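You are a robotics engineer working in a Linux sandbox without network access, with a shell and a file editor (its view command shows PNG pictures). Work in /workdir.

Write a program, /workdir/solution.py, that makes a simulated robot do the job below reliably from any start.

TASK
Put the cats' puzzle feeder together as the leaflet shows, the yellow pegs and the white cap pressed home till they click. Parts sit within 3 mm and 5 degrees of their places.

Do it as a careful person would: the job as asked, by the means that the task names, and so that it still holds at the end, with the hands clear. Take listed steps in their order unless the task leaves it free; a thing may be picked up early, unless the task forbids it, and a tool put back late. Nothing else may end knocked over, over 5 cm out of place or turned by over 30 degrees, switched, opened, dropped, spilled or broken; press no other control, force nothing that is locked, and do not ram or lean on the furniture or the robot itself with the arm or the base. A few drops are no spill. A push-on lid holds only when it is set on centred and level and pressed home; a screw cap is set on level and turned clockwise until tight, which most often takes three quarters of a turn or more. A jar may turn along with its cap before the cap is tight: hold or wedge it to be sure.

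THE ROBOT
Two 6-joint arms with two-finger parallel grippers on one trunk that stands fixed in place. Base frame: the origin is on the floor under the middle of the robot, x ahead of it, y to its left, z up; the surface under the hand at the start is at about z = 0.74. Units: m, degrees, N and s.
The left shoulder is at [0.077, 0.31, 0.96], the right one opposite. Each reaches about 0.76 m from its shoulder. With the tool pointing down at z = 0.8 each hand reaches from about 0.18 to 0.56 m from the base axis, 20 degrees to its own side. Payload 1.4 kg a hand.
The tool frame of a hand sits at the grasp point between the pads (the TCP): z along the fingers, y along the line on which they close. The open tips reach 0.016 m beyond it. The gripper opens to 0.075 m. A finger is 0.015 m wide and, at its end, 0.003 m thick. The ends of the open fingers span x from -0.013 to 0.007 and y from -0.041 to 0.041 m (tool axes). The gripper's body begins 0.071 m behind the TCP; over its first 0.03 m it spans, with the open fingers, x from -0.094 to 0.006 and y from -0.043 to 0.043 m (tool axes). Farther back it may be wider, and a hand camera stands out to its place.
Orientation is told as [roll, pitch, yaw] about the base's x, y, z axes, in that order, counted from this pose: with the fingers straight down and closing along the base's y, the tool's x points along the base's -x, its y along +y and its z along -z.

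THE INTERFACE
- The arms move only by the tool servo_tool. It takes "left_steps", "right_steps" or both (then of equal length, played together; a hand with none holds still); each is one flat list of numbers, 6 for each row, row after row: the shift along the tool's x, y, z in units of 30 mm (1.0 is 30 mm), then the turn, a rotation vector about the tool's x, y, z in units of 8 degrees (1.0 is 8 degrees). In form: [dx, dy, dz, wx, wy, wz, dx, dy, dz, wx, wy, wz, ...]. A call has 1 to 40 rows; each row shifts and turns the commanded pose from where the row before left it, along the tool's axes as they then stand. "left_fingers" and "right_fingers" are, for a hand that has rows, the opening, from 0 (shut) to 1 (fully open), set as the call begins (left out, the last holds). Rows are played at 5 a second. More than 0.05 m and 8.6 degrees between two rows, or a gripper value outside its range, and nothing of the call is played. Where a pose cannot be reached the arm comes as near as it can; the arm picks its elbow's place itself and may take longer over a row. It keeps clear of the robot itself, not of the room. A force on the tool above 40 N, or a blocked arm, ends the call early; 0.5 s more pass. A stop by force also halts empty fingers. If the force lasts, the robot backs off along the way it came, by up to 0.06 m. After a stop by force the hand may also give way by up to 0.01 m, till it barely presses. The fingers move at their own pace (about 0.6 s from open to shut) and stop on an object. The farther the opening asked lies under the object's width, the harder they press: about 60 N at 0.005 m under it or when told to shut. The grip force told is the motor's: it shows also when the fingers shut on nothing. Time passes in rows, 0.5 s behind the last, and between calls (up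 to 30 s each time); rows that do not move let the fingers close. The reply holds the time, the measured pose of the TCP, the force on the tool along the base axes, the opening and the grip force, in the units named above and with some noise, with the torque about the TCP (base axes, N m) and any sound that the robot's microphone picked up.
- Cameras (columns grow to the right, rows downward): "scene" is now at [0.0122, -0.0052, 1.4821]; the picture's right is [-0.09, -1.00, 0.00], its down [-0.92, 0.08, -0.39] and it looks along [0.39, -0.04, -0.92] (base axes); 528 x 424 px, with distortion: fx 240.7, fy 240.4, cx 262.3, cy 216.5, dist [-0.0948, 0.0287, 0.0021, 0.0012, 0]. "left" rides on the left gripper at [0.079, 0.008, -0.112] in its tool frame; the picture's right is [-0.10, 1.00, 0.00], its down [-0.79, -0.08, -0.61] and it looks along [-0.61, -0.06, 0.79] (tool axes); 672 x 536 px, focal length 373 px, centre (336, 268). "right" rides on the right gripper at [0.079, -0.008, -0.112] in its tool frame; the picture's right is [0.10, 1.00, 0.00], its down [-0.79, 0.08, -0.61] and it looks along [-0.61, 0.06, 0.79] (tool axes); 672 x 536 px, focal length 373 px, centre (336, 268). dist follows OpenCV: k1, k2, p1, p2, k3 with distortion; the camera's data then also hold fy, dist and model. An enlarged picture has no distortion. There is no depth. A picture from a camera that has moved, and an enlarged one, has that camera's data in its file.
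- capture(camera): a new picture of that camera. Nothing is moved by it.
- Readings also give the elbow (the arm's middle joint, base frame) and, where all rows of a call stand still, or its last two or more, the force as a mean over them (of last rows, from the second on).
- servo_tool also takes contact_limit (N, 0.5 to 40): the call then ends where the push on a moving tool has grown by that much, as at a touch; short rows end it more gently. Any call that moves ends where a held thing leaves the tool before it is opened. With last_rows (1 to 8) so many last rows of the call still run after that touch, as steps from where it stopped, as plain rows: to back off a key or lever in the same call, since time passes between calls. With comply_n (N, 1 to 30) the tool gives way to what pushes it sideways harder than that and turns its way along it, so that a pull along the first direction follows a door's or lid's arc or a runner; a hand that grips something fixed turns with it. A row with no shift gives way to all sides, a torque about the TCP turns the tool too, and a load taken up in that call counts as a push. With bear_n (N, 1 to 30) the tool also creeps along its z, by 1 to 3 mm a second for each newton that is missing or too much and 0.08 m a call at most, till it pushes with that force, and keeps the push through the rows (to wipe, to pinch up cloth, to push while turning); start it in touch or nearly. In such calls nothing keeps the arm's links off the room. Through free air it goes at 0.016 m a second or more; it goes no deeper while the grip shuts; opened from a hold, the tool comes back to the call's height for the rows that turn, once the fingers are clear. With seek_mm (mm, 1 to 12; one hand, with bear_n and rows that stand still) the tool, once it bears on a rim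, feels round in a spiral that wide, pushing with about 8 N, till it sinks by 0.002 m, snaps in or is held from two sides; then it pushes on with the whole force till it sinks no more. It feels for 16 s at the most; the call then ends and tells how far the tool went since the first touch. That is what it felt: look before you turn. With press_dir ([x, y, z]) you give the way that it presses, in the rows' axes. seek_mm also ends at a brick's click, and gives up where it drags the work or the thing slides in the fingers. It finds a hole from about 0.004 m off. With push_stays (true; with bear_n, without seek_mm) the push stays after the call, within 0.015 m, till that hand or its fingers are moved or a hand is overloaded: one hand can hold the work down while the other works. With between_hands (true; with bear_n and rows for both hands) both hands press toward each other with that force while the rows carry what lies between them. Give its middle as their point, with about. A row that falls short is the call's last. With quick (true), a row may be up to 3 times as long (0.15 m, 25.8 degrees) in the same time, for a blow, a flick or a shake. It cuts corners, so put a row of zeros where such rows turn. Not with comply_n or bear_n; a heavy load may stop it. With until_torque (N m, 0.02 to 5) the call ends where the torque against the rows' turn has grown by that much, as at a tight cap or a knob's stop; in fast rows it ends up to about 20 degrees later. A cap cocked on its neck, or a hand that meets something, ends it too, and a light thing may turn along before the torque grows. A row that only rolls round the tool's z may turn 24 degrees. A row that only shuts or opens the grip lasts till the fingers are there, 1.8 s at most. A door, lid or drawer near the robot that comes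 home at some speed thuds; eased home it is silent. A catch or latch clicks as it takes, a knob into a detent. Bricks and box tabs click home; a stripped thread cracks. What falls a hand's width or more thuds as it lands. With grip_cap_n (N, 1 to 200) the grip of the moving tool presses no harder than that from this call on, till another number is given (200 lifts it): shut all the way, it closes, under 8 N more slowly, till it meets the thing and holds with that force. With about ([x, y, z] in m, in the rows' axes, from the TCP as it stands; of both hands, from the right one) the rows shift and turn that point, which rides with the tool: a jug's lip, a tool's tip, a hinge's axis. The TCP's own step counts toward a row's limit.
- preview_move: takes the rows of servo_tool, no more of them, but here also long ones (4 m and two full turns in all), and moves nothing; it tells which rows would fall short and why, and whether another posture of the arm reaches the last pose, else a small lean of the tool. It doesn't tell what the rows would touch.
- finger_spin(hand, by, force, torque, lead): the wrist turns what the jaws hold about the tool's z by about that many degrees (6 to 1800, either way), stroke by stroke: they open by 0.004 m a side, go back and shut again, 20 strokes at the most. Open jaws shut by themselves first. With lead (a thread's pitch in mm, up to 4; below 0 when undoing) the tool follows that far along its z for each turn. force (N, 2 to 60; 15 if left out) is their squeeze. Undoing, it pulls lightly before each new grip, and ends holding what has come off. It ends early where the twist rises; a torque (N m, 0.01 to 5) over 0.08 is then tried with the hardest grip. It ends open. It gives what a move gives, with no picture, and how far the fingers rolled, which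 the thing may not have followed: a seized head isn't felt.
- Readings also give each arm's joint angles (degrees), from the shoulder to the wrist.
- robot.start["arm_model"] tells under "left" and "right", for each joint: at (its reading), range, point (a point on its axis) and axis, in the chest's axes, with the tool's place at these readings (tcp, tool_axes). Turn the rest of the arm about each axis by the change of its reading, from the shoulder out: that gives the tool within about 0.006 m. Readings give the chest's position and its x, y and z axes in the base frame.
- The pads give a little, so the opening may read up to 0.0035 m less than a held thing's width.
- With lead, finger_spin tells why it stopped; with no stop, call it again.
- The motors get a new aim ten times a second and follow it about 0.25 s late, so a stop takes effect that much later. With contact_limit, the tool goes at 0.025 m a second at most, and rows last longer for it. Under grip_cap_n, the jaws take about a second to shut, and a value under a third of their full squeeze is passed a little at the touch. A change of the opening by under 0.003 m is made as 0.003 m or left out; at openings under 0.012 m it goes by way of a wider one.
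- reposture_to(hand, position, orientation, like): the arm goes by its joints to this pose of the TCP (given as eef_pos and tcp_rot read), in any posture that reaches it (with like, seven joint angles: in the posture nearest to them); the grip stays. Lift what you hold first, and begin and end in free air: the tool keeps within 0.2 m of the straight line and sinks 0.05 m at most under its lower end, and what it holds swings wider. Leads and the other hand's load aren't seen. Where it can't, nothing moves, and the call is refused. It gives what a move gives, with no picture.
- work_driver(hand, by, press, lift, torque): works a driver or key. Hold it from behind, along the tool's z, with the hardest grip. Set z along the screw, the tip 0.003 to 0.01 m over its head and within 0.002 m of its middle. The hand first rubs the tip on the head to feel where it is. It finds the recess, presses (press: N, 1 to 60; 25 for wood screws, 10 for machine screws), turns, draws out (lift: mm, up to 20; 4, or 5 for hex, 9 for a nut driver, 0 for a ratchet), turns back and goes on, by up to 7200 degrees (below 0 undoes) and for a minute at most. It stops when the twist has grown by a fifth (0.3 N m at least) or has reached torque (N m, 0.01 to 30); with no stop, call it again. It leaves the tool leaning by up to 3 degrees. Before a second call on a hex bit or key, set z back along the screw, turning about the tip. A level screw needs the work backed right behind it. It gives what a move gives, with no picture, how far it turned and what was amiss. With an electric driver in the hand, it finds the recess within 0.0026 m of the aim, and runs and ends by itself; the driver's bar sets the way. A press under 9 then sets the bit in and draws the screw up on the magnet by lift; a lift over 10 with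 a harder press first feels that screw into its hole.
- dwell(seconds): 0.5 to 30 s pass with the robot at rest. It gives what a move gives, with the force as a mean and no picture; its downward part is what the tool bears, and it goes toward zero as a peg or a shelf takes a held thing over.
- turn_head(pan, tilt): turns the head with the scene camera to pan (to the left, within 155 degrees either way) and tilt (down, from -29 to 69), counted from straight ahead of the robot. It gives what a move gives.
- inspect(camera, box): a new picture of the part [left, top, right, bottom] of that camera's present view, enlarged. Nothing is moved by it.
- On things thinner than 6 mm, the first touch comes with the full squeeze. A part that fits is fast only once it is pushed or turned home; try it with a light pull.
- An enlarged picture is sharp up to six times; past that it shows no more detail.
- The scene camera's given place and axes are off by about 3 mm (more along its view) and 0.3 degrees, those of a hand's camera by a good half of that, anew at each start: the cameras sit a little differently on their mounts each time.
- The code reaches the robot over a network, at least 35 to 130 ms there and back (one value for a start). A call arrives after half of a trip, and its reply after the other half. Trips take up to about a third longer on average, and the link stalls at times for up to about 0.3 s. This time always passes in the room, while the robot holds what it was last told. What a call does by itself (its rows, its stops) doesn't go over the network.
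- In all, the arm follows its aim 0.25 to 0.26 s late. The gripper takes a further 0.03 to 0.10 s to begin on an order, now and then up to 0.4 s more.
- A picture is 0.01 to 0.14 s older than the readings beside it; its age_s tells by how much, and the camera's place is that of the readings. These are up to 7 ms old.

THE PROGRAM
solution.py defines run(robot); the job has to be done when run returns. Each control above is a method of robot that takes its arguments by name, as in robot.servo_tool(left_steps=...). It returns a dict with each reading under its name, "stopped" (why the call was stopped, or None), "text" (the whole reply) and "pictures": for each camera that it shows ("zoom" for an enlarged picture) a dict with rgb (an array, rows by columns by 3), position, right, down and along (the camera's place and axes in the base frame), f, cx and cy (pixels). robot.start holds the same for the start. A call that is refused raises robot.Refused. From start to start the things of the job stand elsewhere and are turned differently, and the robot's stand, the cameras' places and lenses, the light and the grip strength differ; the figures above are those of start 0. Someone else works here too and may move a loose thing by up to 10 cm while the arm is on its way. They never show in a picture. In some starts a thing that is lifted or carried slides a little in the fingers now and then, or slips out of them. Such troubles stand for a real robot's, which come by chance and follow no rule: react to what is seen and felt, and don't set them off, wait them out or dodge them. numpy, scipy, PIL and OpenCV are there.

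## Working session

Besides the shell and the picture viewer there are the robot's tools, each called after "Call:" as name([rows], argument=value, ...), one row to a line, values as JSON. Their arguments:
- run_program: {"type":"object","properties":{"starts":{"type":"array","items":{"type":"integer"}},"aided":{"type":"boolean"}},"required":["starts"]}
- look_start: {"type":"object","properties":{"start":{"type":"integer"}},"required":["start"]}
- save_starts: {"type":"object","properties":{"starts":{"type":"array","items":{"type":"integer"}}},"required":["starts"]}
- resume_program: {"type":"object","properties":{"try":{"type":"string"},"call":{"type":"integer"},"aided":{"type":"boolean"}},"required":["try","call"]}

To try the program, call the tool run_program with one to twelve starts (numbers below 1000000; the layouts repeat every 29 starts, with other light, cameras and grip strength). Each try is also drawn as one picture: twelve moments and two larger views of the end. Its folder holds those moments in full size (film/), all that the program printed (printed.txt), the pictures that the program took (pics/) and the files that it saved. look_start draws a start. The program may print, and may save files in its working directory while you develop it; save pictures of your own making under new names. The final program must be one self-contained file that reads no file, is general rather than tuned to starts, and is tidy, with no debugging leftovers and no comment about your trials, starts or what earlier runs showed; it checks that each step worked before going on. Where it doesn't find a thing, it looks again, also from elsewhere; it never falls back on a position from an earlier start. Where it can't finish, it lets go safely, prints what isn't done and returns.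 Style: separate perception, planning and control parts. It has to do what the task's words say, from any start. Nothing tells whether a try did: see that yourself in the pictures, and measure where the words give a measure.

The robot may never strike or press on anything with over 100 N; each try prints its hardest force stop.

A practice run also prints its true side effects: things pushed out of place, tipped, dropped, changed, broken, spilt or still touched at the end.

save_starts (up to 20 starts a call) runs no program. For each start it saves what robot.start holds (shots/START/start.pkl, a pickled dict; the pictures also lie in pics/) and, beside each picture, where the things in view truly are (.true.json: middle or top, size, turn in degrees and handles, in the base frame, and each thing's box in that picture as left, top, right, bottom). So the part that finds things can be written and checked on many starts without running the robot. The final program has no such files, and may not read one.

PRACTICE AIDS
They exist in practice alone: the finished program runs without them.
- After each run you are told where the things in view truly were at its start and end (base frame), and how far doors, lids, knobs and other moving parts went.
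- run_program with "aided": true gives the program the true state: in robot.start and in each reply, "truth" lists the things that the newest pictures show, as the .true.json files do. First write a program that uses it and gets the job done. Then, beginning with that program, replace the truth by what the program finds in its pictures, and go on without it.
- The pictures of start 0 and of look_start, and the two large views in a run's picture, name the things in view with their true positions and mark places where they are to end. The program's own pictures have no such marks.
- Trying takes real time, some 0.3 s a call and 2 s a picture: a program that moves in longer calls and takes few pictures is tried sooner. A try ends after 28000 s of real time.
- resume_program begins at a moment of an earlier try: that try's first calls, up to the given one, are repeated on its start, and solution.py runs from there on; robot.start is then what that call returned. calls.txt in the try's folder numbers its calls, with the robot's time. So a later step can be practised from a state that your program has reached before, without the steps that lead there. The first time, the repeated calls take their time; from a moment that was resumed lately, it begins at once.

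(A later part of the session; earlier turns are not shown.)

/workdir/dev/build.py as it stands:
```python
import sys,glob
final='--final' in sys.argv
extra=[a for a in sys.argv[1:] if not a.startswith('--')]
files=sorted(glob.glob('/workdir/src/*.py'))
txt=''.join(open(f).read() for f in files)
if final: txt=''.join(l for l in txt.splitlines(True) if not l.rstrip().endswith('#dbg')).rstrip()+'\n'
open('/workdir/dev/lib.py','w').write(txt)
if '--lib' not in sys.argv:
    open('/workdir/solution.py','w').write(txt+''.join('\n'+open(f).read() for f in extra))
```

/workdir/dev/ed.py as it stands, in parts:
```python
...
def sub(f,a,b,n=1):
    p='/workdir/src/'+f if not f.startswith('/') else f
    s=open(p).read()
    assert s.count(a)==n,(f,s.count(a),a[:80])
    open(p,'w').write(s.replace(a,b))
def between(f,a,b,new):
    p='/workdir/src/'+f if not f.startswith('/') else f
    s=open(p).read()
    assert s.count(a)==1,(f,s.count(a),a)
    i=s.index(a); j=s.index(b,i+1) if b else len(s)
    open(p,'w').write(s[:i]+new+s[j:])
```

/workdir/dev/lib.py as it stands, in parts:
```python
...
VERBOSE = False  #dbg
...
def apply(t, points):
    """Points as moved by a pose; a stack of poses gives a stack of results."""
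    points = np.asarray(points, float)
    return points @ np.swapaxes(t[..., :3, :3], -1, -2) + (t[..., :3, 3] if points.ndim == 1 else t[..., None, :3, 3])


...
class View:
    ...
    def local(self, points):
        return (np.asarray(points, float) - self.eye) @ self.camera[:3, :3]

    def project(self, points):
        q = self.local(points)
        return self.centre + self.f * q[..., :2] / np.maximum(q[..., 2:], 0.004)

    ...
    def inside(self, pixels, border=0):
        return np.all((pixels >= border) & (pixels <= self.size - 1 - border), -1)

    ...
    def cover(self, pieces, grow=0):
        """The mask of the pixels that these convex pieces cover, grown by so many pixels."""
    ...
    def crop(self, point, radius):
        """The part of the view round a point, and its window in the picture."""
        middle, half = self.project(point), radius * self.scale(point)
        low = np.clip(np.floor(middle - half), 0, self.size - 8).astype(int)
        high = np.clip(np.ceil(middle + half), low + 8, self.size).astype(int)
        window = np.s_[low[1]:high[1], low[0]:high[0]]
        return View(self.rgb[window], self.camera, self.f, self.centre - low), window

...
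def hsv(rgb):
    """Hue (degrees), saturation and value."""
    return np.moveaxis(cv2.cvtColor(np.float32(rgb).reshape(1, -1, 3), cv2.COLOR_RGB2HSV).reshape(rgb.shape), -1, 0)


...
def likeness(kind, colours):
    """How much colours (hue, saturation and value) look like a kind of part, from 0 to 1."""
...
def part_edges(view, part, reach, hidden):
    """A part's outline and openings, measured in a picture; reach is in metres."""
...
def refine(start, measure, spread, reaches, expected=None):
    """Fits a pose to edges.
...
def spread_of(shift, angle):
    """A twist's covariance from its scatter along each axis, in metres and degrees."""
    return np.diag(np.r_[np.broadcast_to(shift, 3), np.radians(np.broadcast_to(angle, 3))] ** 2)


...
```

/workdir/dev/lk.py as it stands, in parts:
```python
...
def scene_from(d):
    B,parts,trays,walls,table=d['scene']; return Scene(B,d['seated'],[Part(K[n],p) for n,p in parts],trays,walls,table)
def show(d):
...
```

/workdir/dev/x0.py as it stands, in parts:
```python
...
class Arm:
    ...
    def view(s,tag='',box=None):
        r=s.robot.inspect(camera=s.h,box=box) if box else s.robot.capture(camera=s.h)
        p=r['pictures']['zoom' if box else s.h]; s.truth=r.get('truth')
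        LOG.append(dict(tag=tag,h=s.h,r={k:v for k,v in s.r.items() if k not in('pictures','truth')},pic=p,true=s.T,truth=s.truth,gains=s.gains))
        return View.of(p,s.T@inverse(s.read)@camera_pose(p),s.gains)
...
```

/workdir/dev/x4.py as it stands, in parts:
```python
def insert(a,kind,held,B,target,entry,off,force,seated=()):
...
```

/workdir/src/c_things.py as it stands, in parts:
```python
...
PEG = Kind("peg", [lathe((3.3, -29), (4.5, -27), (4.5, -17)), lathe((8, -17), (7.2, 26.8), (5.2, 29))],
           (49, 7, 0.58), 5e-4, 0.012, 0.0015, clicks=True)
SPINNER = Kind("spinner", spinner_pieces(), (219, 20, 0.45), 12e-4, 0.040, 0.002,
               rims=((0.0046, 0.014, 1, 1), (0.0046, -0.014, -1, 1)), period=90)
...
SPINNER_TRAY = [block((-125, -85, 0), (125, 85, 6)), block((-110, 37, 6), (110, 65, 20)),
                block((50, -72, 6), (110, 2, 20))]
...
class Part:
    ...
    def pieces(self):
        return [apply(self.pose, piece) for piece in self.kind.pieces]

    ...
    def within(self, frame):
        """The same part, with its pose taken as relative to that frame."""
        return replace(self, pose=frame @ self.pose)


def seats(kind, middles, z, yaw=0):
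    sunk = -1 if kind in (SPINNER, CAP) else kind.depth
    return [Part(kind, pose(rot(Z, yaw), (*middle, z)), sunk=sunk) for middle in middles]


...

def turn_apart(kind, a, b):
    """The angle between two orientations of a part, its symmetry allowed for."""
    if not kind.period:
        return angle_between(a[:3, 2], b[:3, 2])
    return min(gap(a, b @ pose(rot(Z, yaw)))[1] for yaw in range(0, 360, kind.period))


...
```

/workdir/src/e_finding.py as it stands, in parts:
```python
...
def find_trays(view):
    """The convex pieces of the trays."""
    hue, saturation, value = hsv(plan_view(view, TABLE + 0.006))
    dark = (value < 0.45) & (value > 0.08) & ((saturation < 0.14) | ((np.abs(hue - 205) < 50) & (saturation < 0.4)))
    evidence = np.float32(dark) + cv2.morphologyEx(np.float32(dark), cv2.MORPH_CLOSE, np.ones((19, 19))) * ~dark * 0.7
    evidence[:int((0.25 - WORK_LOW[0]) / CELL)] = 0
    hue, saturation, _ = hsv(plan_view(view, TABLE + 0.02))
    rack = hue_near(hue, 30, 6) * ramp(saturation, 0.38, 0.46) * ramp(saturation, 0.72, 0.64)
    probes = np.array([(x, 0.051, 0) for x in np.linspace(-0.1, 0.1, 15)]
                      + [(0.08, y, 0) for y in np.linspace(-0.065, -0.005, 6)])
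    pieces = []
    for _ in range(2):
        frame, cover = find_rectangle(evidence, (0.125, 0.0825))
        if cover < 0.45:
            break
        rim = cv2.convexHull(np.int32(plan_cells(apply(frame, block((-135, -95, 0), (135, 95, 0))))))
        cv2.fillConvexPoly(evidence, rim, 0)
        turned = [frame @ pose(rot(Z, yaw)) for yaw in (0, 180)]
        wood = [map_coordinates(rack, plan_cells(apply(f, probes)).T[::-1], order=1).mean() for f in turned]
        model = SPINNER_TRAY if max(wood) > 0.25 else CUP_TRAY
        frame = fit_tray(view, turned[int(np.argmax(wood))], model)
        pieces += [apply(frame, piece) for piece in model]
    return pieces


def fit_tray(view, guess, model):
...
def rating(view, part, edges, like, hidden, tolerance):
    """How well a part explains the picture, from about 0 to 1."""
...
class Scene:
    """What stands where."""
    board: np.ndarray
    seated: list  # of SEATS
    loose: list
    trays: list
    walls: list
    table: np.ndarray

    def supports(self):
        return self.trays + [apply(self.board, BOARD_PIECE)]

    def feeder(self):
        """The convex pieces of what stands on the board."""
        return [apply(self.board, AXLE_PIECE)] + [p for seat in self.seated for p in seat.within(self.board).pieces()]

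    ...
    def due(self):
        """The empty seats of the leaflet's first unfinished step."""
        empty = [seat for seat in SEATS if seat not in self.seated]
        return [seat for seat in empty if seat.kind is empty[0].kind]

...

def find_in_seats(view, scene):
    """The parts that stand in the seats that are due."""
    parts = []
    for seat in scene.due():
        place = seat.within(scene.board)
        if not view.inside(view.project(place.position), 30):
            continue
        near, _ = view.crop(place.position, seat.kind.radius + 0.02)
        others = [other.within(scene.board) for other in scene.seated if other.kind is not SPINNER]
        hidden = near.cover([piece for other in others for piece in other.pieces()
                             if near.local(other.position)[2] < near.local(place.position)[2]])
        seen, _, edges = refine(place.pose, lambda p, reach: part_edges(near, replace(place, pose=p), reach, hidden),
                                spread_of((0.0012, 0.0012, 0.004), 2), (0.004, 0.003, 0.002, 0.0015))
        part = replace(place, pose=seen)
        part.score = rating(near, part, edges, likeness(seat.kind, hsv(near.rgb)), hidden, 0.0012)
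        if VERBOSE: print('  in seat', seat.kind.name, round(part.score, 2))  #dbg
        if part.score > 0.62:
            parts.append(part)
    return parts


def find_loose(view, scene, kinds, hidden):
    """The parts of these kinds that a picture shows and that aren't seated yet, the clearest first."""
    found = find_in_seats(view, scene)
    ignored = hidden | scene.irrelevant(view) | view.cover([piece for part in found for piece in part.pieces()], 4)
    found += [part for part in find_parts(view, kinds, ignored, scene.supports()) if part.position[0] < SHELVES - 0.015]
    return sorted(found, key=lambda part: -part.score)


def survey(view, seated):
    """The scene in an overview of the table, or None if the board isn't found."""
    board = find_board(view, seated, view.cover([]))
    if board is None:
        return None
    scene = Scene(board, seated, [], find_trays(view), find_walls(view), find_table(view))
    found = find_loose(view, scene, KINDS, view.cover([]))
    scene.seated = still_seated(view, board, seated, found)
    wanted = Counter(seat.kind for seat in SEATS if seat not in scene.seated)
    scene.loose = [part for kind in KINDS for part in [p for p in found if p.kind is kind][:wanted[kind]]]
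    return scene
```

```bash
cd /workdir && sed -n 1,330p src/h_control.py
```

```text
# ======================================================================================================================
# Control: the head and the arms
# ======================================================================================================================

class Setback(Exception):
    """A step didn't work."""


class Stopped(Setback):
    """The robot ended a move early."""


class Head:
    """The scene camera."""
    TILT = 57
    FIELD = box_corners((0.19, -0.66, TABLE), (SHELVES, 0.66, TABLE + 0.06))

    def __init__(self, robot):
        self.robot, self.pan, self.tiles, self.correction = robot, None, [], np.eye(4)

    def turn_to(self, pan):
        """Turns the head, and lays out the tiles that cover the table in its picture."""
        self.robot.turn_head(pan=pan, tilt=self.TILT)
        picture = self.robot.capture(camera="scene")["pictures"]["scene"]
        lens = np.array([[picture["f"], 0, picture["cx"]], [0, picture.get("fy", picture["f"]), picture["cy"]], Z])
        pixels = cv2.projectPoints(apply(inverse(camera_pose(picture)), self.FIELD), np.zeros(3), np.zeros(3), lens,
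                                   np.array(picture.get("dist", np.zeros(5))))[0][:, 0]
        size = np.array(picture["rgb"].shape[1::-1])
        low, high = np.maximum(pixels.min(0), 2), np.minimum(pixels.max(0), size - 2)
        step = (high - low) / (4, 2)
        self.tiles = [np.int32([*(low + step * cell - 2), *(low + step * cell + step + 2)]).tolist()
                      for cell in itertools.product(range(4), range(2))]
        self.pan = pan

    def overview(self, pan=0):
        if pan != self.pan:
            self.turn_to(pan)
        picture = stitch([self.robot.inspect(camera="scene", box=box)["pictures"]["zoom"] for box in self.tiles])
        camera = camera_pose(picture) @ self.correction
        gains = white_balance(View.of(picture, camera))
        return without_glare(View.of(picture, camera, gains), gains[0])


class Arm:
    """One arm. It is moved by the true poses of its tool, and looks through its hand's camera."""

    def __init__(self, robot, side):
        self.robot, self.side, self.model = robot, side, ArmModel(side)
        self.take_in(robot.start)
        picture = robot.start["pictures"][side]
        self.given_mount = self.mount = inverse(self.read) @ camera_pose(picture)
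        self.lens, self.gains = View.of(picture, self.mount), np.ones(3)
        self.held = None  # the part in the fingers, in the tool's frame
        self.clicked = False  # whether a click was heard since the last grip

    def take_in(self, reply):
        roll, pitch, yaw = reply[self.side + "_tcp_rot"]
        self.read = pose(rot(Z, yaw) @ rot(Y, pitch) @ rot(X, roll) @ DOWN, reply[self.side + "_eef_pos"])
        self.width = reply[self.side + "_grip_width"]

    def listen(self, reply):
        self.clicked |= "snap" in reply["text"]
        return reply

    @property
    def tool(self):
        return self.model.true(self.read)

    @property
    def eye(self):
        return (self.tool @ self.mount)[:3, 3]

    @property
    def load(self):
        """The held part, in the base frame."""
        return self.held.within(self.tool)

    def play(self, poses, width=None, **options):
        """Moves the tool by the steps between read poses."""
        steps = inverse(poses[:-1]) @ poses[1:]
        rows = np.c_[steps[:, :3, 3] / 0.03, np.degrees(rotvec_of(steps[:, :3, :3])) / 8]
        if width is not None:
            options[self.side + "_fingers"] = float(np.clip(width / OPEN, 0, 1))
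        for first in range(0, len(rows), 40):
            options[self.side + "_steps"] = rows[first:first + 40].ravel().tolist()
            reply = self.listen(self.robot.servo_tool(**options))
            self.take_in(reply)
            if self.held and self.width < 0.0015:
                lost, self.held = self.held, None
                raise Setback(f"the {lost.kind.name} slipped out")
            if reply["stopped"]:
                raise Stopped(f"the {self.side} arm was stopped: {reply['stopped']}")

    def stay(self, rows, width=None, **options):
        self.play(np.array([self.read] * (rows + 1)), width, **options)

    def go(self, goal, step=0.02, width=None):
        """Moves in a straight line; slowly, and with a pause at the end, where the arm is nearly stretched."""
        read = self.model.read(goal)
        if elbow_angle(self.side, read) < LEAST_ELBOW:
            raise Setback(f"the {self.side} arm doesn't reach that far")
        if elbow_angle(self.side, read) > STEADY_ELBOW:
            return self.play(blend(self.read, read, step), width)
        return self.play(np.concatenate([blend(self.read, read, min(step, 0.006)), [read] * 5]), width)

    def shift(self, offset, step=0.01):
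        self.go(shifted(self.tool, offset), step)

    def rise(self, height, direction=Z):
        """Draws back by that much, and inward as far as the reach asks for. After a push, it takes several goes."""
        inward = -unit(from_shoulder(self.side, self.tool[:3, 3]))
        goals = shifted(self.tool, height * direction + np.outer(np.arange(0, 0.05, 0.002), inward))
        goal = goals[np.argmax(elbow_angle(self.side, self.model.read(goals)) > LEAST_ELBOW + 4)]
        for _ in range(3):
            if (goal - self.tool)[:3, 3] @ direction > 0.01:
                self.go(goal, 0.012)

    def close_in(self, offset):
        """A step down that makes up for most of a small error aside; all of it would overshoot."""
        self.shift(offset * (0.7, 0.7, 1), 0.007)

    def reach(self, goal, way):
        """The last of the way to a grip. The joints' friction holds the tool back, so it aims a little farther."""
        self.shift((goal - self.tool)[:3, 3] + 0.002 * way, 0.005)
        if (goal - self.tool)[:3, 3] @ way > 0.0005:
            self.shift((goal - self.tool)[:3, 3] + 0.001 * way, 0.005)

    def swing(self, goal, width=None):
        way = joint_way(self.side, self.read, self.model.read(goal))
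        pause = 8 * int(elbow_angle(self.side, way[-1]) < STEADY_ELBOW)
        self.play(np.concatenate([way, way[-1:].repeat(pause, 0)]), width)

    def travel(self, goal, relief, width=None):
        """Goes up as far as needed, across, and down to the goal."""
        points = hand_points(max(self.width, width or 0))[::2]
        if self.held:
            points = np.vstack([points, self.held.skin()[::5]])
        first, last = clear_stations(self.model, np.array([self.tool, goal]), relief, points)
        if gap(self.tool, first)[0] > 0.004:
            self.go(first, 0.03)
        self.swing(last, width)
        if gap(last, goal)[0] > 0.004:
            self.go(goal, 0.03)

    @property
    def parking(self):
        """The pose beside the table in which the arm is out of the way and out of the head's view."""
        return self.model.true(forward(np.array([70 * SIDE[self.side], 0, 95, 75, 0, 0]), self.side))

    @property
    def standby(self):
        """The pose over the arm's end of the table in which the head can see the board."""
        point = np.array([0.3, 0.43 * SIDE[self.side], 0.93])
        return pose(facing(self.side, point, 5, 0), point)

    def grip(self, width):
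        """Shuts the fingers on something of about that width; a thin wall that is curved holds them farther apart."""
        self.clicked = False
        self.stay(3, 0.0, grip_cap_n=200)
        if not max(width - 0.0045, 0.0015) < self.width < max(width + 0.004, 0.012):
            raise Setback(f"the {self.side} fingers shut to {self.width:.4f} m instead of {width:.4f} m")

    def let_go(self):
        """Opens the fingers a little; in a gap less far, so that they don't jam in it."""
        self.held, wanted = None, min(self.width + RELEASE, OPEN)
        self.stay(2, wanted)
        if self.width < wanted - 0.0015:
            log('  HEMMED', wanted * 1000, self.width * 1000)  #dbg
            self.stay(2, self.width - 0.005)

    def press(self, force, rows):
        """Bears straight down. The push builds up over some seconds, and stays."""
        self.stay(rows, bear_n=force, press_dir=(-self.tool[2, :3]).tolist())

    def ease(self):
        """Ends a push: a stop at a touch brings the soft arm's aim back to where the tool is."""
        with suppress(Stopped):
            self.play(raised(self.read, -0.0036 * np.arange(7)), contact_limit=0.5)

    def press_till_click(self, force, shoves=0):
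        """Pushes straight down, step by step up to a force. Shoves after that are harder, but also push outward."""
        aims = pushing_aim(self.read, self.side, np.linspace(0, force, 13))
        before = self.tool  #dbg
        with suppress(Stopped):
            for first, last in ((0, 7), (7, 10), (10, 12)):
                if not self.clicked:
                    self.play(aims[first:last + 1])
                    log('  ff', force * last / 12, self.clicked, _tw(before, self.tool), _FORCE[self.side])  #dbg
            for _ in range(shoves):
                if not self.clicked:
                    self.play(raised(self.read, -0.006 * np.arange(3)))
                    log('  shove', self.clicked, _tw(before, self.tool), _FORCE[self.side])  #dbg
        self.ease()
        log('  after', self.clicked, _tw(before, self.tool), _FORCE[self.side], 'r', reach_to(self.side, self.tool[:3, 3]))  #dbg

    def look(self, point=None, radius=0.0):
        """A picture, enlarged round a point if one is given, and the pixels in it that the hand hides."""
        if point is None:
            picture = self.listen(self.robot.capture(camera=self.side))["pictures"][self.side]
        else:
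            point = apply(inverse(self.tool), point)
            half = np.clip(radius * self.lens.scale(point), 50, 260) * np.array([1.25, 1])
            middle = np.clip(self.lens.project(point), half, self.lens.size - half)
            box = np.int32([*(middle - half), *(middle + half)]).tolist()
            picture = self.listen(self.robot.inspect(camera=self.side, box=box))["pictures"]["zoom"]
        self.read = camera_pose(picture) @ inverse(self.given_mount)
        view = View.of(picture, self.tool @ self.mount, self.gains)
        return view, hand_mask(view, self.tool, self.width + 0.0015 * bool(self.held))

    def calibrate_camera(self):
        """Finds the camera's colour cast and its true place on the hand, by looking at the fingers over the table."""
        for y in (0.27, 0.33, 0.21):
            self.swing(pose(rot(Z, 20 * SIDE[self.side]) @ rot(Y, -5) @ DOWN, (0.22, y * SIDE[self.side], 0.93)), OPEN)
            self.gains = np.ones(3)
            view, _ = self.look()
            self.gains = white_balance(view)
            offset = find_fingers(replace(view, rgb=view.rgb * np.float32(self.gains), camera=self.mount), self.width)
            if offset is not None:
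                self.mount = shifted(self.mount, -offset)
                return

    def find_board(self, scene, board, slack):
        """Looks at the board near where it is expected, and learns from it how far off the arm is.

        slack scales how far the board itself may be from there. Returns the board's pose.
        """
        view, hidden = self.look()
        parts = [p for p in scene.loose if view.local(p.position)[2] > 0.05] + ([self.load] if self.held else [])
        hidden |= view.cover([piece for part in parts for piece in part.pieces()], 5)
        tool, origin = self.tool, board[:3, 3]
        astray = spread_of((0.002 * slack, 0.002 * slack, 0.0004), (0.1, 0.1, 0.5 * slack))
        spread = self.model.spread(self.read, origin) + astray
        seen, remaining, share = spot_board(view, board, scene.seated, hidden, spread)
        surprise = twist_between(board, seen)
        if share < 0.45:
            raise Setback(f"the {self.side} hand doesn't see the board where it was")
        if surprise @ np.linalg.solve(spread, surprise) < 40:
            self.model.learn(self.read, board, seen, spread, remaining)
        return self.tool @ inverse(tool) @ seen

    def find_part(self, part, spread, loose):
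        """Looks for a part near where it is expected."""
        view, hidden = self.look(part.position, part.kind.radius + 0.03)
        hidden |= view.cover(self.load.pieces() if self.held else [], 6)
        seen = spot_part(view, part, hidden, spread, loose)
        if seen.score < 0.5:
            raise Setback(f"the {self.side} hand doesn't see the {part.kind.name} where it was")
        return seen

    def check_part(self, part, spread, cover=()):
        """Measures a part that has just been seen or placed; cover is what else hides it."""
        view, hidden = self.look(part.position, part.kind.radius + 0.012)
        return polish(view, part, hidden | view.cover(cover, 12), spread, (0.005, 0.003, 0.002, 0.001, 0.0006))

    def check_held(self, slack):
        """Measures how the held part sits in the fingers."""
        view, hidden = self.look(self.load.position, self.held.kind.radius + 0.012)
        self.held = spot_held(view, self.tool, self.held, hidden, slack)


# ======================================================================================================================
# Control: the steps of the job
# ======================================================================================================================

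LOOKING_HEIGHT = 0.045  # from how far above its grip a hand first looks at a thing


def grasp(arm, pick, scene):
    """Grips a loose part. If it lies otherwise than planned for, returns its pose and leaves it."""
    part = pick.part
    arm.travel(raised(pick.tool, LOOKING_HEIGHT), Relief.of(scene), pick.opening)
    seen = arm.find_part(part, spread_of((0.008, 0.008, 0.003), 6), loose=True)
    moved = np.linalg.norm(seen.position - part.position) > 0.018
    if moved or turn_apart(part.kind, seen.pose, part.pose) > 14:
        found = replace(seen, pose=pose(seen.pose[:3, :3], seen.position if moved else part.position))
        return raised(found.pose, part.skin()[:, 2].min() - found.skin()[:, 2].min())
    ground, motion = Relief(scene.supports(), []), motion_onto(part, seen)
    goal = motion @ ground.landed(pick.tool, pick.opening)
    up, aside = way_in(goal), -pick.scoop * goal[:3, 1]
    # Where a finger stands on the ground, the hand has to follow it down as it closes.
    grounded = ground.room(pick.tool, paired(TIP_POINTS, pick.opening)) < 0.003 * abs(goal[2, 1])
    arm.go(shifted(goal, 0.024 * up + aside))
    closer = arm.check_part(seen, spread_of((0.003, 0.003, 0.002), 2))
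    if closer.score < 0.35:
        raise Setback(f"the {part.kind.name} has moved")
    goal = shifted(goal, closer.position - seen.position)
    if lower_finger(part, goal).any():  # landing aslant, it would skid into the part and set it rolling
        for height in (0.012, 0.006):
            arm.close_in(goal[:3, 3] + 0.003 * up + (height - 0.003) * Z - arm.tool[:3, 3])
            log('  near', (arm.tool - goal)[:3, 3])  #dbg
        arm.press(5, 6)
        log('  down', (arm.tool - goal)[:3, 3])  #dbg
        arm.stay(3, 0.0, grip_cap_n=6)
        log('  slow', arm.width * 1000, (arm.tool - goal)[:3, 3])  #dbg
    else:
        arm.close_in(goal[:3, 3] + 0.010 * up + aside - arm.tool[:3, 3])
        arm.reach(goal, -up)
        if (arm.tool - goal)[:3, 3] @ up > 0.007:
            raise Setback(f"the fingers have landed on something beside the {part.kind.name}")
        if grounded:
            arm.press(5, 4)
    arm.grip(pick.grip.width)
    arm.held = gripped(closer, arm.tool, pick.grip)
    if grounded:
        arm.ease()
    return None


def put_down(arm, move, relief):
    arm.travel(raised(move.tool, 0.03), relief)
    arm.go(raised(move.tool, 0.002), 0.01)
    arm.press(2, 3)
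    arm.ease()
    arm.let_go()
    arm.rise(0.05, way_in(arm.tool))


def take_over(taker, giver, grip):
    """Grips the part that the other hand offers."""
    offered = giver.load
    taker.go(backed(offered.pose @ grip.tool, 0.05))
    seen = taker.find_part(offered, spread_of(0.007, 3), loose=False)
    goal = motion_onto(offered, seen) @ offered.pose @ grip.tool
    taker.go(backed(goal, 0.024))
    fingers = [apply(motion_onto(offered, seen) @ giver.tool, piece) for piece in hand_pieces(giver.width)]
    closer = taker.check_part(seen, spread_of(0.003, 2), fingers)
    goal = shifted(goal, closer.position - seen.position)
    taker.go(backed(goal, 0.008), 0.008)
    taker.reach(goal, goal[:3, 2])
    held = gripped(closer, taker.tool, grip)
```

```bash
cd /workdir && sed -n 330,665p src/h_control.py
```

```text
    held = gripped(closer, taker.tool, grip)
    taker.grip(grip.width)
    taker.held = held


def hand_over(giver, taker, move, relief):
    """Passes the held part on. Each hand comes in from its own side, and the one that ends empty leaves."""
    taking = move.taking
    waiting = backed(move.tool @ taking.tool, 0.045)
    giver.travel(shifted(move.tool, 0.07 * SIDE[giver.side] * Y), relief)
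    taker.travel(shifted(waiting, 0.06 * SIDE[taker.side] * Y), relief, taking.opening)
    giver.go(move.tool)
    giver.check_held(1)
    try:
        take_over(taker, giver, taking.grip)
    finally:
        empty = giver if taker.held else taker
        empty.let_go()
        empty.go(backed(empty.tool, 0.05), 0.015)
        empty.shift(0.08 * SIDE[empty.side] * Y, 0.03)
        empty.travel(empty.parking, relief)
    taker.check_held(1.5)


class Insertion:
    """Brings a held part to its seat: it lands it, sees whether it is over its opening, and only then presses."""
    ATTEMPTS = 8

    def __init__(self, arm, planner, seat):
        self.arm, self.planner, self.scene, self.seat, self.kind = arm, planner, planner.scene, seat, seat.kind
        self.board, self.bias = self.scene.board, np.zeros(3)

    @property
    def goal(self):
        return self.seat.within(self.board)

    @property
    def depth(self):
        """How far the part's foot is in."""
        return self.goal.entry[2] - self.arm.load.foot[2]

    def measure_part(self, slack):
        if self.seat.sunk > 0:
            self.arm.held.sunk = min(self.depth, self.seat.sunk)
        self.arm.check_held(slack)

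    def measure(self, slack):
        self.measure_part(slack)
        if self.kind is CAP:  # the spinner tells best where the axle is
            expected = next(seat for seat in SEATS if seat.kind is SPINNER).within(self.board)
            seen = self.arm.find_part(expected, spread_of(0.005, (0.7, 0.7, 8)), loose=True)
            self.board = shifted(self.board, seen.position - expected.position)
        else:
            self.board = self.arm.find_board(self.scene, self.board, slack)
        if gap(self.board, self.scene.board)[0] > 0.02:
            raise Setback("the board has moved")

    def hover(self):
        """Brings the part high over its seat. Tells whether it still sits in the fingers as it did."""
        arm, before = self.arm, self.arm.held
        move = self.planner.seating(arm.side, arm.held, arm.width)
        if not move:
            raise Setback(f"the {self.kind.name} can't be seated as it is held")
        arm.travel(raised(move.tool, self.kind.depth + 0.048), self.planner.relief)
        self.measure(1)
        return turn_apart(self.kind, before.pose, arm.held.pose) < 10

    def land(self):
        """Comes down in one steady descent, till the part touches or is in."""
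        arm = self.arm
        arm.go(shifted(motion_onto(arm.load, self.goal) @ arm.tool, (self.kind.depth + 0.017) * Z + self.bias), 0.015)
        self.measure(0.5)
        for height in (0.007, -0.002):
            arm.close_in(self.goal.entry + self.bias + height * Z - arm.load.foot)
        arm.press(4, 3 if self.kind.clicks else 5)

    def press_home(self):
        """Presses the landed part down, and tells whether it went in."""
        arm = self.arm
        if not self.kind.clicks:
            arm.press(8, 4 + int(self.kind.depth / 0.003))
            arm.ease()
            self.measure(0.5)
            return self.depth > min(self.kind.depth - 0.0035, 0.014)
        arm.press_till_click(20)
        for force, shoves in ((26, 4), (16, 7)):
            if not arm.clicked:
                self.measure_part(0.5)
                log('  depth', self.depth * 1000)  #dbg
                if self.depth < self.kind.depth - 0.007:
                    return False
                arm.press_till_click(force, shoves)
        return True

    def settle(self):
        """Presses the landed part home if it stands over its opening; else notes by how much it missed and lifts it."""
        arm = self.arm
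        self.measure(0.5)
        foot, entry = arm.load.foot, self.goal.entry
        miss = landing_miss(foot, entry, arm.eye)
        log('landed', self.kind.name, 'foot-entry', foot - entry, 'miss', miss, 'tilt', angle_between(arm.load.pose[:3, 2], self.board[:3, 2]))  #dbg
        aside = np.linalg.norm([miss[:2], (foot - entry)[:2]], axis=1)
        if (arm.clicked or self.depth > 0.003 or aside.min() < self.kind.capture + 0.0005) and self.press_home():
            return True
        error = [miss[:2], (foot - entry)[:2]][int(self.depth > 0.003)]
        self.bias[:2] -= 0.6 * error * min(1, 0.003 / np.linalg.norm(error))
        arm.rise(0.04 + self.depth)
        return False

    def bring_home(self, landed):
        if landed and self.settle():
            return
        for _ in range(self.ATTEMPTS):
            if self.hover():
                self.land()
                if self.settle():
                    return
        raise Setback(f"the {self.kind.name} doesn't go in")

    def check_seated(self):
        with_part = replace(self.scene, seated=self.scene.seated + [self.seat])
        self.board = self.arm.find_board(with_part, self.board, 1)
        seen = self.arm.check_part(self.goal, spread_of(0.003, 3))
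        log('finish', self.kind.name, seen.position - self.goal.position, seen.score)  #dbg
        if seen.score < 0.4 or np.linalg.norm(seen.position - self.goal.position) > 0.005:
            raise Setback(f"the {self.kind.name} doesn't sit right")

    def carry_out(self, landed=False):
        """A part that is to click counts as seated by its click alone; any other by how it is seen to sit."""
        arm = self.arm
        try:
            self.bring_home(landed)
        except Setback:
            if not arm.clicked:
                raise
        if arm.clicked:
            self.scene.seated.append(self.seat)
        arm.let_go()
        arm.rise(0.045)
        if not self.kind.clicks:
            self.check_seated()
            self.scene.seated.append(self.seat)
        elif not arm.clicked:
            raise Setback(f"the {self.kind.name} hasn't clicked")


def drag_board(arm, drag, scene):
    relief = Relief.of(scene)
    arm.travel(raised(drag.tool, 0.055), relief, drag.width + RELEASE)
    board = arm.find_board(scene, scene.board, 1)
    if gap(board, scene.board)[0] > 0.02:
        raise Setback("the board has moved")
    goal = board @ inverse(scene.board) @ drag.tool
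    arm.go(raised(goal, 0.02))
    for height in (0.009, 0):
        arm.close_in((raised(goal, height) - arm.tool)[:3, 3])
    arm.grip(drag.width)
    arm.play(arm.model.read(drag.motions @ arm.tool))
    arm.let_go()
    arm.rise(0.05)
    scene.board = drag.motions[-1] @ scene.board


# ======================================================================================================================
# Control: the job
# ======================================================================================================================

class Job:
    """Looks at the table, does the next thing that is due, and looks again."""
    TRIES = 11  # for each seat
    DRAGS = 6
    PANS = (0, 15, -15)
    LOOKOUTS = [(0.3, 0.55), (0.55, 0.55), (0.68, 0.35), (0.45, 0.3), (0.28, 0.2), (0.4, 0.0), (0.62, 0.05)]

    def __init__(self, robot):
        self.robot, self.head = robot, Head(robot)
        self.arms = {side: Arm(robot, side) for side in SIDE}
        self.models = {side: arm.model for side, arm in self.arms.items()}
        self.scene, self.drags, self.failed_picks = None, 0, []

    @property
    def seated(self):
        return self.scene.seated if self.scene else []

    def prepare(self):
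        """Gets the arms out of the view, and calibrates the cameras and the arms on the board."""
        for arm in self.arms.values():
            arm.calibrate_camera()
            arm.swing(arm.parking)
        for pan in self.PANS:
            view = self.head.overview(pan)
            board = find_board(view, [], view.cover([]))
            if board is not None:
                self.head.correction = level_camera(view, board)
                break
        self.look_round()
        relief = Relief.of(self.scene)
        for arm in self.arms.values():
            for spin, tilt in ((0, 10), (-50, 5), (50, 5), (0, 35)):
                tool = vantage(arm.model, relief, apply(self.scene.board, BOARD_TOP * Z), 0.15, spin, tilt)
                if tool is not None:
                    arm.travel(tool, relief)
                    with suppress(Setback):
                        arm.find_board(self.scene, self.scene.board, 0.2)
            arm.travel(arm.parking, relief)

    def look_round(self):
        """Surveys the table; if the board or the next part isn't found, also with the head turned aside."""
        scene = None
        for pan in self.PANS:
            scene = survey(self.head.overview(pan), self.seated) or scene
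            if scene and (not scene.due() or scene.parts(scene.due()[0].kind)):
                break
        if not scene:
            raise Setback("the board isn't to be seen")
        self.scene = scene

    def search(self, kind):
        """Looks for a part that the head doesn't see with the hands' cameras, from place to place."""
        relief = Relief.of(self.scene)
        for side, arm in self.arms.items():
            for x, y in self.LOOKOUTS:
                tool = vantage(arm.model, relief, np.array([x, y * SIDE[side], TABLE]), 0.17)
                if tool is not None:
                    arm.travel(tool, relief, OPEN)
                    view, hidden = arm.look()
                    self.scene.loose += [p for p in find_loose(view, self.scene, [kind], hidden) if p.score > 0.72]
                    if self.scene.parts(kind):
                        return
            self.park(side)
        raise Setback(f"no {kind.name} is to be seen")

    def advance(self, seat):
        """Draws the board near if that is due; else takes a part to the seat, or to where that is easier from."""
        if self.drags < self.DRAGS and remoteness(self.scene.board, self.seated) > 0.025:
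            drag = plan_drag(self.scene, self.models)
            if drag:
                self.drags += 1
                return drag_board(self.arms[drag.side], drag, self.scene)
        if not self.scene.parts(seat.kind):
            self.search(seat.kind)
        standing = self.scene.standing_in(seat)
        planner, arm = self.fetch(seat, standing)
        self.scene.loose.remove(planner.part)
        if planner.part is standing:
            return Insertion(arm, planner, seat).carry_out(landed=True)
        arm.rise(0.045)
        arm.check_held(1.5)
        move = planner.onward(arm.side, arm.held, arm.width)
        if isinstance(move, Handover) and move:
            giver, arm = arm, self.arms[move.taking.side]
            hand_over(giver, arm, move, planner.relief)
            move = planner.seating(arm.side, arm.held, arm.width)
        if not move:
            raise Setback(f"there is no way on with the {seat.kind.name}")
        if isinstance(move, PutDown):
            return put_down(arm, move, planner.relief)
        return Insertion(arm, planner, seat).carry_out()

    def fetch(self, seat, standing):
        """Grips the part that stands in the seat, or else the one with the best way there. Returns planner and arm."""
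        for _ in range(3):
            if standing:
                planner = Planner(self.scene, standing, seat, self.models)
                pick = planner.pick_to_press()
            else:
                planners = [Planner(self.scene, part, seat, self.models) for part in self.scene.parts(seat.kind)]
                planner, pick = choose_pick(planners, self.failed_picks)
            if not pick:
                raise Setback(f"no {seat.kind.name} can be reached")
            self.park(other_side(pick.side))
            self.failed_picks.append(pick.tool)
            otherwise = grasp(self.arms[pick.side], pick, self.scene)
            self.failed_picks.pop()
            if otherwise is None:
                return planner, self.arms[pick.side]
            planner.part.pose = otherwise
        raise Setback(f"it isn't clear how the {seat.kind.name} lies")

    def park(self, side):
        arm = self.arms[side]
        if gap(arm.tool, arm.parking)[0] > 0.05:
            arm.travel(arm.parking, Relief.of(self.scene))

    def set_aside(self, arm, seat):
        """Sets the held part down on the table, after a look at where the board is now."""
        arm.rise(0.05)
        arm.travel(arm.standby, Relief.of(self.scene))
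        view = self.head.overview(0)
        board = find_board(view, self.seated, view.cover([]))
        if board is not None:
            self.scene.board = board
        arm.check_held(1.5)
        planner = Planner(self.scene, arm.load, seat, self.models)
        move = planner.put_down(arm.side, arm.held, arm.width) or planner.put_down(arm.side, arm.held, arm.width, True)
        if move:
            put_down(arm, move, planner.relief)

    def recover(self, seat):
        """After a setback, gets the hands clear; an empty one first, and the other sets down what it holds."""
        for arm in sorted(self.arms.values(), key=lambda a: a.held is not None):
            for _ in range(3):
                with suppress(Setback, self.robot.Refused):
                    if arm.held:
                        self.set_aside(arm, seat)
                    if not arm.held and gap(arm.tool, arm.parking)[0] > 0.05:
                        arm.let_go()
                        arm.rise(0.04, way_in(arm.tool))
                        self.park(arm.side)
            if arm.held:
                raise Setback(f"the {arm.held.kind.name} can't be set down")

    def carry_out(self):
        self.prepare()
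        tries = Counter()
        while (seat := next_seat(self.scene)) and tries[seat] < self.TRIES:
            tries[seat] += 1
            try:
                self.advance(seat)
                for side in SIDE:
                    self.park(side)
            except (Setback, self.robot.Refused) as trouble:
                print("Setback:", trouble)
                self.recover(seat)
            self.look_round()


def run(robot):
    job = Job(robot)
    try:
        job.carry_out()
    except (Setback, robot.Refused) as trouble:
        print("Stopped:", trouble)
    missing = Counter(seat.kind.name for seat in SEATS if seat not in job.seated)
    print("Not seated: " + ", ".join(f"{count} x {name}" for name, count in missing.items()) if missing else
          "The feeder is put together.")
```

```bash
cd /workdir && sed -n 294,398p src/g_planning.py; sed -n '/^def look_alikes/,$p' src/f_hands.py
```

```text
@dataclass(eq=False)
class Pick(Move):
    """Taking a part: with which grip, how far the fingers are open before, and how far they scoop it along y."""
    part: Part = None
    grip: np.record = None
    opening: float = OPEN
    scoop: float = 0.0


class Seating(Move):
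    """The pose in which the held part is seated."""


class PutDown(Move):
    """The pose in which the held part is let go on the table."""


@dataclass(eq=False)
class Handover(Move):
    """The pose in which the held part is offered, and how the other hand takes it."""
    taking: Pick = None


def best_of(sort, side, merits, tools):
    return sort(merits.max(), side, tools[np.argmax(merits)]) if len(merits) else sort()


def by_merit(move):
    return move.merit


def other_side(side):
    return "left" if side == "right" else "right"


class Planner:
    """Plans the way of one loose part to one seat: directly, through the other hand, or by way of the table."""
    PUT_DOWN_COST = 2.5
    MEETINGS = [(x, 0, z) for x in (0.30, 0.37) for z in (0.86, 0.90)]

    def __init__(self, scene, part, seat, models):
        self.scene, self.part, self.kind, self.models = scene, part, part.kind, models
        self.seat = seat.within(scene.board)
        self.relief, self.ground = Relief.of(scene, part), Relief(scene.supports(), [])
        self.handover_cost = 1.0 if self.kind is PEG else 3.5
        self.seating_merits = {}

    def finger_gap(self, tools, widths, sign):
        """How far from the part one finger finds room; under zero where it has to scoop the part aside.

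        A finger that would open downward slides along what the part lies on instead.
        """
        outward, up = sign * tools[:, :3, 1], way_in(tools)
        sliding = outward - np.minimum(outward[:, 2:], 0) / up[:, 2:] * up
        shut = shifted(tools, widths[:, None] / 2 * outward)
        free = [self.relief.room(shifted(shut, out * sliding), TIP_POINTS * (1, sign, 1)) > 0.0003
                for out in np.arange(-5, 19) / 1000]
        return (np.cumprod(free, 0).sum(0) - 6) / 1000

    def picks(self, side, skew):
        """The best way to pick the part up for each family of grips, with the fingers that far askew."""
        part = replace(self.part, pose=levelled(self.part))
        grips, tools = GRIPS[self.kind], part.pose @ GRIPS[self.kind].tool
        keep = (np.abs(tools[:, 2, 1]) < (0.67 if self.kind is PEG else 0.55)) & (tools[:, 2, 2] < -0.45)
        grips, tools = grips[keep], tools[keep]
        bites = tools[:, :3, 3] + grips.bite[:, None] * tools[:, :3, 2]
        tools = turned_about(tools, bites, rot(Z, skew))
        upper = part.skin()[part.skin()[:, 2] > part.position[2]]
        keep = posture_merit(self.models[side], tools) > NO_WAY / 2
        grips, tools = grips[keep], tools[keep]
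        roll, buried = np.abs(tools[:, 2, 1]), np.mean(self.relief.above(upper) < -0.004)
        merits = (grips.merit - 3 * roll ** 2 - ramp(roll, 0.58, 0.66) - 6 * buried
                  - abs(skew) / 40 * (1 + 4 * roll + 2 * (grips.width > 0.05)))
        gaps = np.array([self.finger_gap(tools, grips.width, sign) for sign in (1, -1)])
        spare = gaps.sum(0)
        merits -= (1.4 * np.sum(ramp(gaps, 0.011, -0.005) ** 2, 0) + ramp(spare, 0.012, 0.004)) * (1 + abs(skew) / 20)
        places = gaps - np.minimum(spare / 3, 0.0035)
        places = np.minimum(places, np.maximum(0.007, 0.009 - places[::-1]))
        lower = lower_finger(part, tools)
        places = np.select([lower, lower[::-1]], [0.006, np.minimum(places, 0.0025)], places)
        merits[np.any(lower & (gaps < 0.001), 0)] = NO_WAY
        openings, scoops = grips.width + places.sum(0), np.subtract(*np.minimum(places + 0.003, 0))
        merits[(spare < 0.004) | (gaps.min(0) < -0.0055) | (openings > OPEN)] = NO_WAY
        centred = shifted(tools, (places[0] - places[1])[:, None] / 2 * tools[:, :3, 1])
        merits += posture_merit(self.models[side], centred, load=0.15)
        best = {}
        for k in np.argsort(-merits)[:np.sum(merits > NO_WAY / 2)]:
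            if grips.family[k] in best and best[grips.family[k]].merit >= merits[k]:
                continue
            landed = self.ground.landed(centred[k], openings[k])
            room = self.relief.body_room(landed, openings[k])  # at need, its margins are given up
            merit = merits[k] + room_merit(room + 0.003, 0.018) - 1.2 * ramp(room, 0.001, -0.003)
            way = inverse(part.pose) @ shifted(tools[k], np.outer([0, 0.008, 0.016, 0.03], way_in(tools[k])))
            if (merit > best.get(grips.family[k], Move()).merit + 1e-6 and merit > NO_WAY / 2
                    and not touches(self.kind, way, hand_points(grips.width[k] + 0.009 + abs(skew) / 3000)).any()):
                best[grips.family[k]] = Pick(merit, side, centred[k], part, grips[k], openings[k], scoops[k])
        return list(best.values())

    def pressing_merit(self, side, tools):
        """The soft arm presses a part home by aiming well below it, and that pose has to be open to it, too."""
        if not self.kind.clicks:
            return 0.0
        return np.maximum(posture_merit(self.models[side], pushing_aim(tools, side, 27), 0, 0), -1.2)

    def pick_to_press(self):
def look_alikes(part):
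    """The other orientations that a part may have when it seems to lie so."""
    if part.kind is PEG and part.tilt > 45:
        return [rot(Z, 180) @ part.pose[:3, :3]]
    if part.kind is CAP:
        return resting_turns(CAP)[:2] + resting_turns(CAP)[2::3]
    return [np.eye(3)] if part.kind is LID and part.tilt > 8 else []


def spot_part(view, part, hidden, spread, loose):
    """Looks for a part round about where it is expected; a loose one may also lie otherwise."""
    kind = part.kind
    near, window = view.crop(part.position, 1.5 * kind.radius + 0.03)
    like, hidden = likeness(kind, hsv(near.rgb)), hidden[window]
    if kind is CAP:
        like *= stands_out(near, hsv(near.rgb))

    def matches(turns):
        guesses = [pose(turned, part.position) for turned in turns]
        return match(near, kind, guesses, colour_evidence(kind, like, hidden), 0.022) if guesses else []

    def fit(start, bonus=0.0):
        reaches = (0.006, 0.004, 0.003, 0.002, 0.001)[2 * (kind is CAP):]
        seen = polish(near, replace(part, pose=start), hidden, spread, reaches, pose(start[:3, :3], part.position))
        edges = part_edges(near, seen, 0.001, hidden)
        return replace(seen, score=bonus + rating(near, seen, edges, like, hidden, 0.0007))
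    fits = [fit(part.pose, 0.04), fit(matches([part.pose[:3, :3]])[0][1], 0.04)]
    if loose:
        fits += [fit(start) for _, start in matches(look_alikes(part))]
        if max(p.score for p in fits) < 0.72 and kind is not CAP:
            fits += [fit(start, -0.04) for start in varied(kind, matches(likely_turns(kind)))]
    return max(fits, key=lambda p: p.score)


def spot_held(view, tool, held, hidden, slack):
    """Fits a part in the fingers, which may have slid or swung about the line on which they close.

    held and the result are given in the tool's frame; slack scales how far it may have moved.
    """
    frame = np.kron(np.eye(2), tool[:3, :3])
    spread = frame @ spread_of((0.002 * slack, 0.0005, 0.002 * slack), (1, 4 * slack, 1.5)) @ frame.T
    part, reaches = held.within(tool), (0.004, 0.003, 0.002, 0.001, 0.0006)

    def support(candidate):
        return agreement(part_edges(view, candidate, 0.0006, hidden))[0]
    seen = polish(view, part, hidden, spread, reaches[2 * (slack < 1 or held.kind is CAP):])
    if seen.score < 0.7:
        swung = [turned_about(part.pose, apply(tool, 0.008 * Z), rot(tool[:3, 1], a)) for a in range(-40, 41, 10)]
        evidence = colour_evidence(held.kind, likeness(held.kind, hsv(view.rgb)), hidden)
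        for start in [part.pose] + [start for _, start in match(view, held.kind, swung, evidence, 0.015)[:4]]:
            slid = shifted(start, -tool[:3, 1] * ((start - part.pose)[:3, 3] @ tool[:3, 1]))
            other = polish(view, replace(part, pose=slid), hidden, spread, reaches)
            if other.score > seen.score + 0.1 and support(other) > support(seen):
                seen = other
    return seen.within(inverse(tool))
```

```bash
cd /workdir && grep -n "sunk" src/*.py; sed -n '/^def part_edges/,/^def /p' src/d_vision.py; cat dev/ed.py
```

```text
src/c_things.py:105:    sunk: float = -1.0  # how much of its foot is hidden in a hole
src/c_things.py:137:    sunk = -1 if kind in (SPINNER, CAP) else kind.depth
src/c_things.py:138:    return [Part(kind, pose(rot(Z, yaw), (*middle, z)), sunk=sunk) for middle in middles]
src/d_vision.py:293:    shown = (points - part.foot) @ part.pose[:3, 2] > part.sunk - 0.0003
src/e_finding.py:284:    def sunk(step):
src/e_finding.py:287:    return shifted(part.pose, (next(filter(sunk, np.arange(-0.05, 0.04, 0.0005)), 0.0) - 0.0015) * sight)
src/g_planning.py:66:        """A tool's pose, drawn back on its way in as far as its fingertips would be sunk."""
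src/h_control.py:372:        if self.seat.sunk > 0:
src/h_control.py:373:            self.arm.held.sunk = min(self.depth, self.seat.sunk)
def part_edges(view, part, reach, hidden):
    """A part's outline and openings, measured in a picture; reach is in metres."""
    scale = view.scale(part.position)
    spacing = max(2.5, 0.0015 * scale)
    points, normals = silhouette(view, part.pieces(), spacing)
    shown = (points - part.foot) @ part.pose[:3, 2] > part.sunk - 0.0003
    found = [find_edges(view, points[shown], normals[shown], reach * scale, hidden, outline_strength(part.kind), True)]
    for radius, z, facing, darker in part.kind.rims:
        in_sight = facing * part.pose[:3, 2] @ unit(view.eye - apply(part.pose, (0, 0, z))) > 0.3
        if in_sight and (darker > 0 or not part.shaded):
            found.append(find_edges(view, *circle(view, part.pose, (0, 0, z), radius, spacing),
                                    min(reach, 0.5 * radius) * scale, hidden,
                                    lambda profiles: darker * hollow_strength(profiles)))
    return found


def refine(start, measure, spread, reaches, expected=None):
import sys
def sub(f,a,b,n=1):
    p='/workdir/src/'+f if not f.startswith('/') else f
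    s=open(p).read()
    assert s.count(a)==n,(f,s.count(a),a[:80])
    open(p,'w').write(s.replace(a,b))
def between(f,a,b,new):
    p='/workdir/src/'+f if not f.startswith('/') else f
    s=open(p).read()
    assert s.count(a)==1,(f,s.count(a),a)
    i=s.index(a); j=s.index(b,i+1) if b else len(s)
    open(p,'w').write(s[:i]+new+s[j:])
```

```bash
cd /workdir && python3 - <<'E'
import sys; sys.path.insert(0,'dev')
from ed import *
sub('c_things.py','''

def turn_apart(kind, a, b):''','''
RACK_PLACES = seats(PEG, [(x, 0.052) for x in (-0.09, -0.03, 0.03, 0.09)], 0.037)  # in their tray's frame


def turn_apart(kind, a, b):''')
sub('e_finding.py','''    """The convex pieces of the trays."""''','''    """The convex pieces of the trays, and the places in which pegs may stand in the rack."""''')
sub('e_finding.py','''    pieces = []
    for _ in range(2):''','''    pieces, rack_places = [], []
    for _ in range(2):''')
sub('e_finding.py','''        pieces += [apply(frame, piece) for piece in model]
    return pieces
''','''        pieces += [apply(frame, piece) for piece in model]
        rack_places += [place.within(frame) for place in RACK_PLACES if model is SPINNER_TRAY]
    return pieces, rack_places
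''')
sub('e_finding.py','''    trays: list
    walls: list''','''    trays: list
    rack_places: list
    walls: list''')
sub('e_finding.py','Scene(board, seated, [], find_trays(view), find_walls','Scene(board, seated, [], *find_trays(view), find_walls')
between('e_finding.py','def find_in_seats(view, scene):','def find_loose(','''def find_standing(view, scene, places, spread):
    """The parts that stand in these places."""
    parts, others = [], [seat.within(scene.board) for seat in scene.seated if seat.kind is not SPINNER]
    for place in places:
        if view.local(place.position)[2] < 0.05 or not view.inside(view.project(place.position), 30):
            continue
        near, _ = view.crop(place.position, place.kind.radius + 0.02)
        hidden = near.cover([piece for other in others for piece in other.pieces()
                             if near.local(other.position)[2] < near.local(place.position)[2]])
        seen, _, edges = refine(place.pose, lambda p, reach: part_edges(near, replace(place, pose=p), reach, hidden),
                                spread, (0.004, 0.003, 0.002, 0.0015))
        part = replace(place, pose=seen)
        part.score = rating(near, part, edges, likeness(place.kind, hsv(near.rgb)), hidden, 0.0012)
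        if VERBOSE: print('  in place', place.kind.name, round(part.score, 2))  #dbg
        if part.score > 0.62:
            parts.append(part)
    return parts


''')
sub('e_finding.py','''    found = find_in_seats(view, scene)
''','''    due = [seat.within(scene.board) for seat in scene.due()]
    found = find_standing(view, scene, due, spread_of((0.0012, 0.0012, 0.004), 2))
''')
sub('/workdir/dev/lk.py','trays,walls,table)','trays,[],walls,table)')
E
python3 dev/build.py --lib dev/dbg.py; sed -n 128,146p src/c_things.py; ls runs | grep -E "^0(34|40|41|42)" | tr '\n' ' '; ls dev | tr '\n' ' '; ls shots | tr '\n' ' '
```

```text
    def skin(self):
        return apply(self.pose, self.kind.skin)

    def within(self, frame):
        """The same part, with its pose taken as relative to that frame."""
        return replace(self, pose=frame @ self.pose)


def seats(kind, middles, z, yaw=0):
    sunk = -1 if kind in (SPINNER, CAP) else kind.depth
    return [Part(kind, pose(rot(Z, yaw), (*middle, z)), sunk=sunk) for middle in middles]


# Where the parts end, in the board's frame and in the leaflet's order.
SEATS = (seats(CUP, WELLS, 0.030) + seats(LID, WELLS, 0.055) + seats(TUNNEL, [np.mean(TUNNEL_HOLES, 0)], 0.043)
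         + seats(PEG, PEG_HOLES, 0.043) + seats(SPINNER, [AXLE], 0.0405, 45) + seats(CAP, [AXLE], 0.065))

RACK_PLACES = seats(PEG, [(x, 0.052) for x in (-0.09, -0.03, 0.03, 0.09)], 0.037)  # in their tray's frame

034_start1 034_start10 034_start1027 034_start1031 034_start1055 034_start15 034_start2 034_start21 034_start23 034_start25 034_start27 034_start28 040_start18 040_start2003 040_start21 040_start23 041_start2001 041_start2004 041_start2005 041_start2006 041_start2007 041_start2008 041_start2009 041_start2010 041_start2012 041_start2015 041_start2022 041_start2024 042_start2011 042_start2013 042_start2014 042_start2016 042_start2017 042_start2018 042_start2020 042_start2021 042_start2023 042_start2025 042_start2026 042_start2027 b1.py bench.py bench2.py body.py build.py c1.py c2.py c3.py c4.py colours.pkl dbg.py e1.py e2.py e3.py e31.py e32.py e33.py e34.py e4.py e5.py ed.py err.pkl ex.py ex2.py ex3.py ex4.py expo.py fits.pkl g1.py g2.py g3.py g4.py k1.py k2.py kin.py kq.py lib.py lk.py p1.py p2.py px.py px.sh pxhead.py q1.py q10.py q11.py q12.py q2.py q3.py q4.py q5.py q6.py q7.py q8.py q9.py r1.py s1.py s2.py scenes.pkl shapefit.py sm.sh spP.pkl t1.py t10.py t11.py t2.py t3.py t4.py t5.py t6.py t7.py t8.py t9.py u1.py u2.py vis.py x0.py x1.py x1b.py x2.py x2b.py x3.py x4.py x5.py x6.py y1.py y2.py y3.py y4.py y5.py z1.py z2.py z3.py z4.py z5.py z6.py z7.py 0 1 10 1015 1016 1017 1018 1019 1020 1021 1022 1023 1024 1025 1026 1027 1028 1029 1030 1031 1032 1033 1034 1035 1036 1037 1038 1039 1040 1041 1044 1045 1046 1047 1048 1049 1050 1051 1052 1053 1054 1055 1056 11 12 13 14 2 3 4 5 6 7 8 9 
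```

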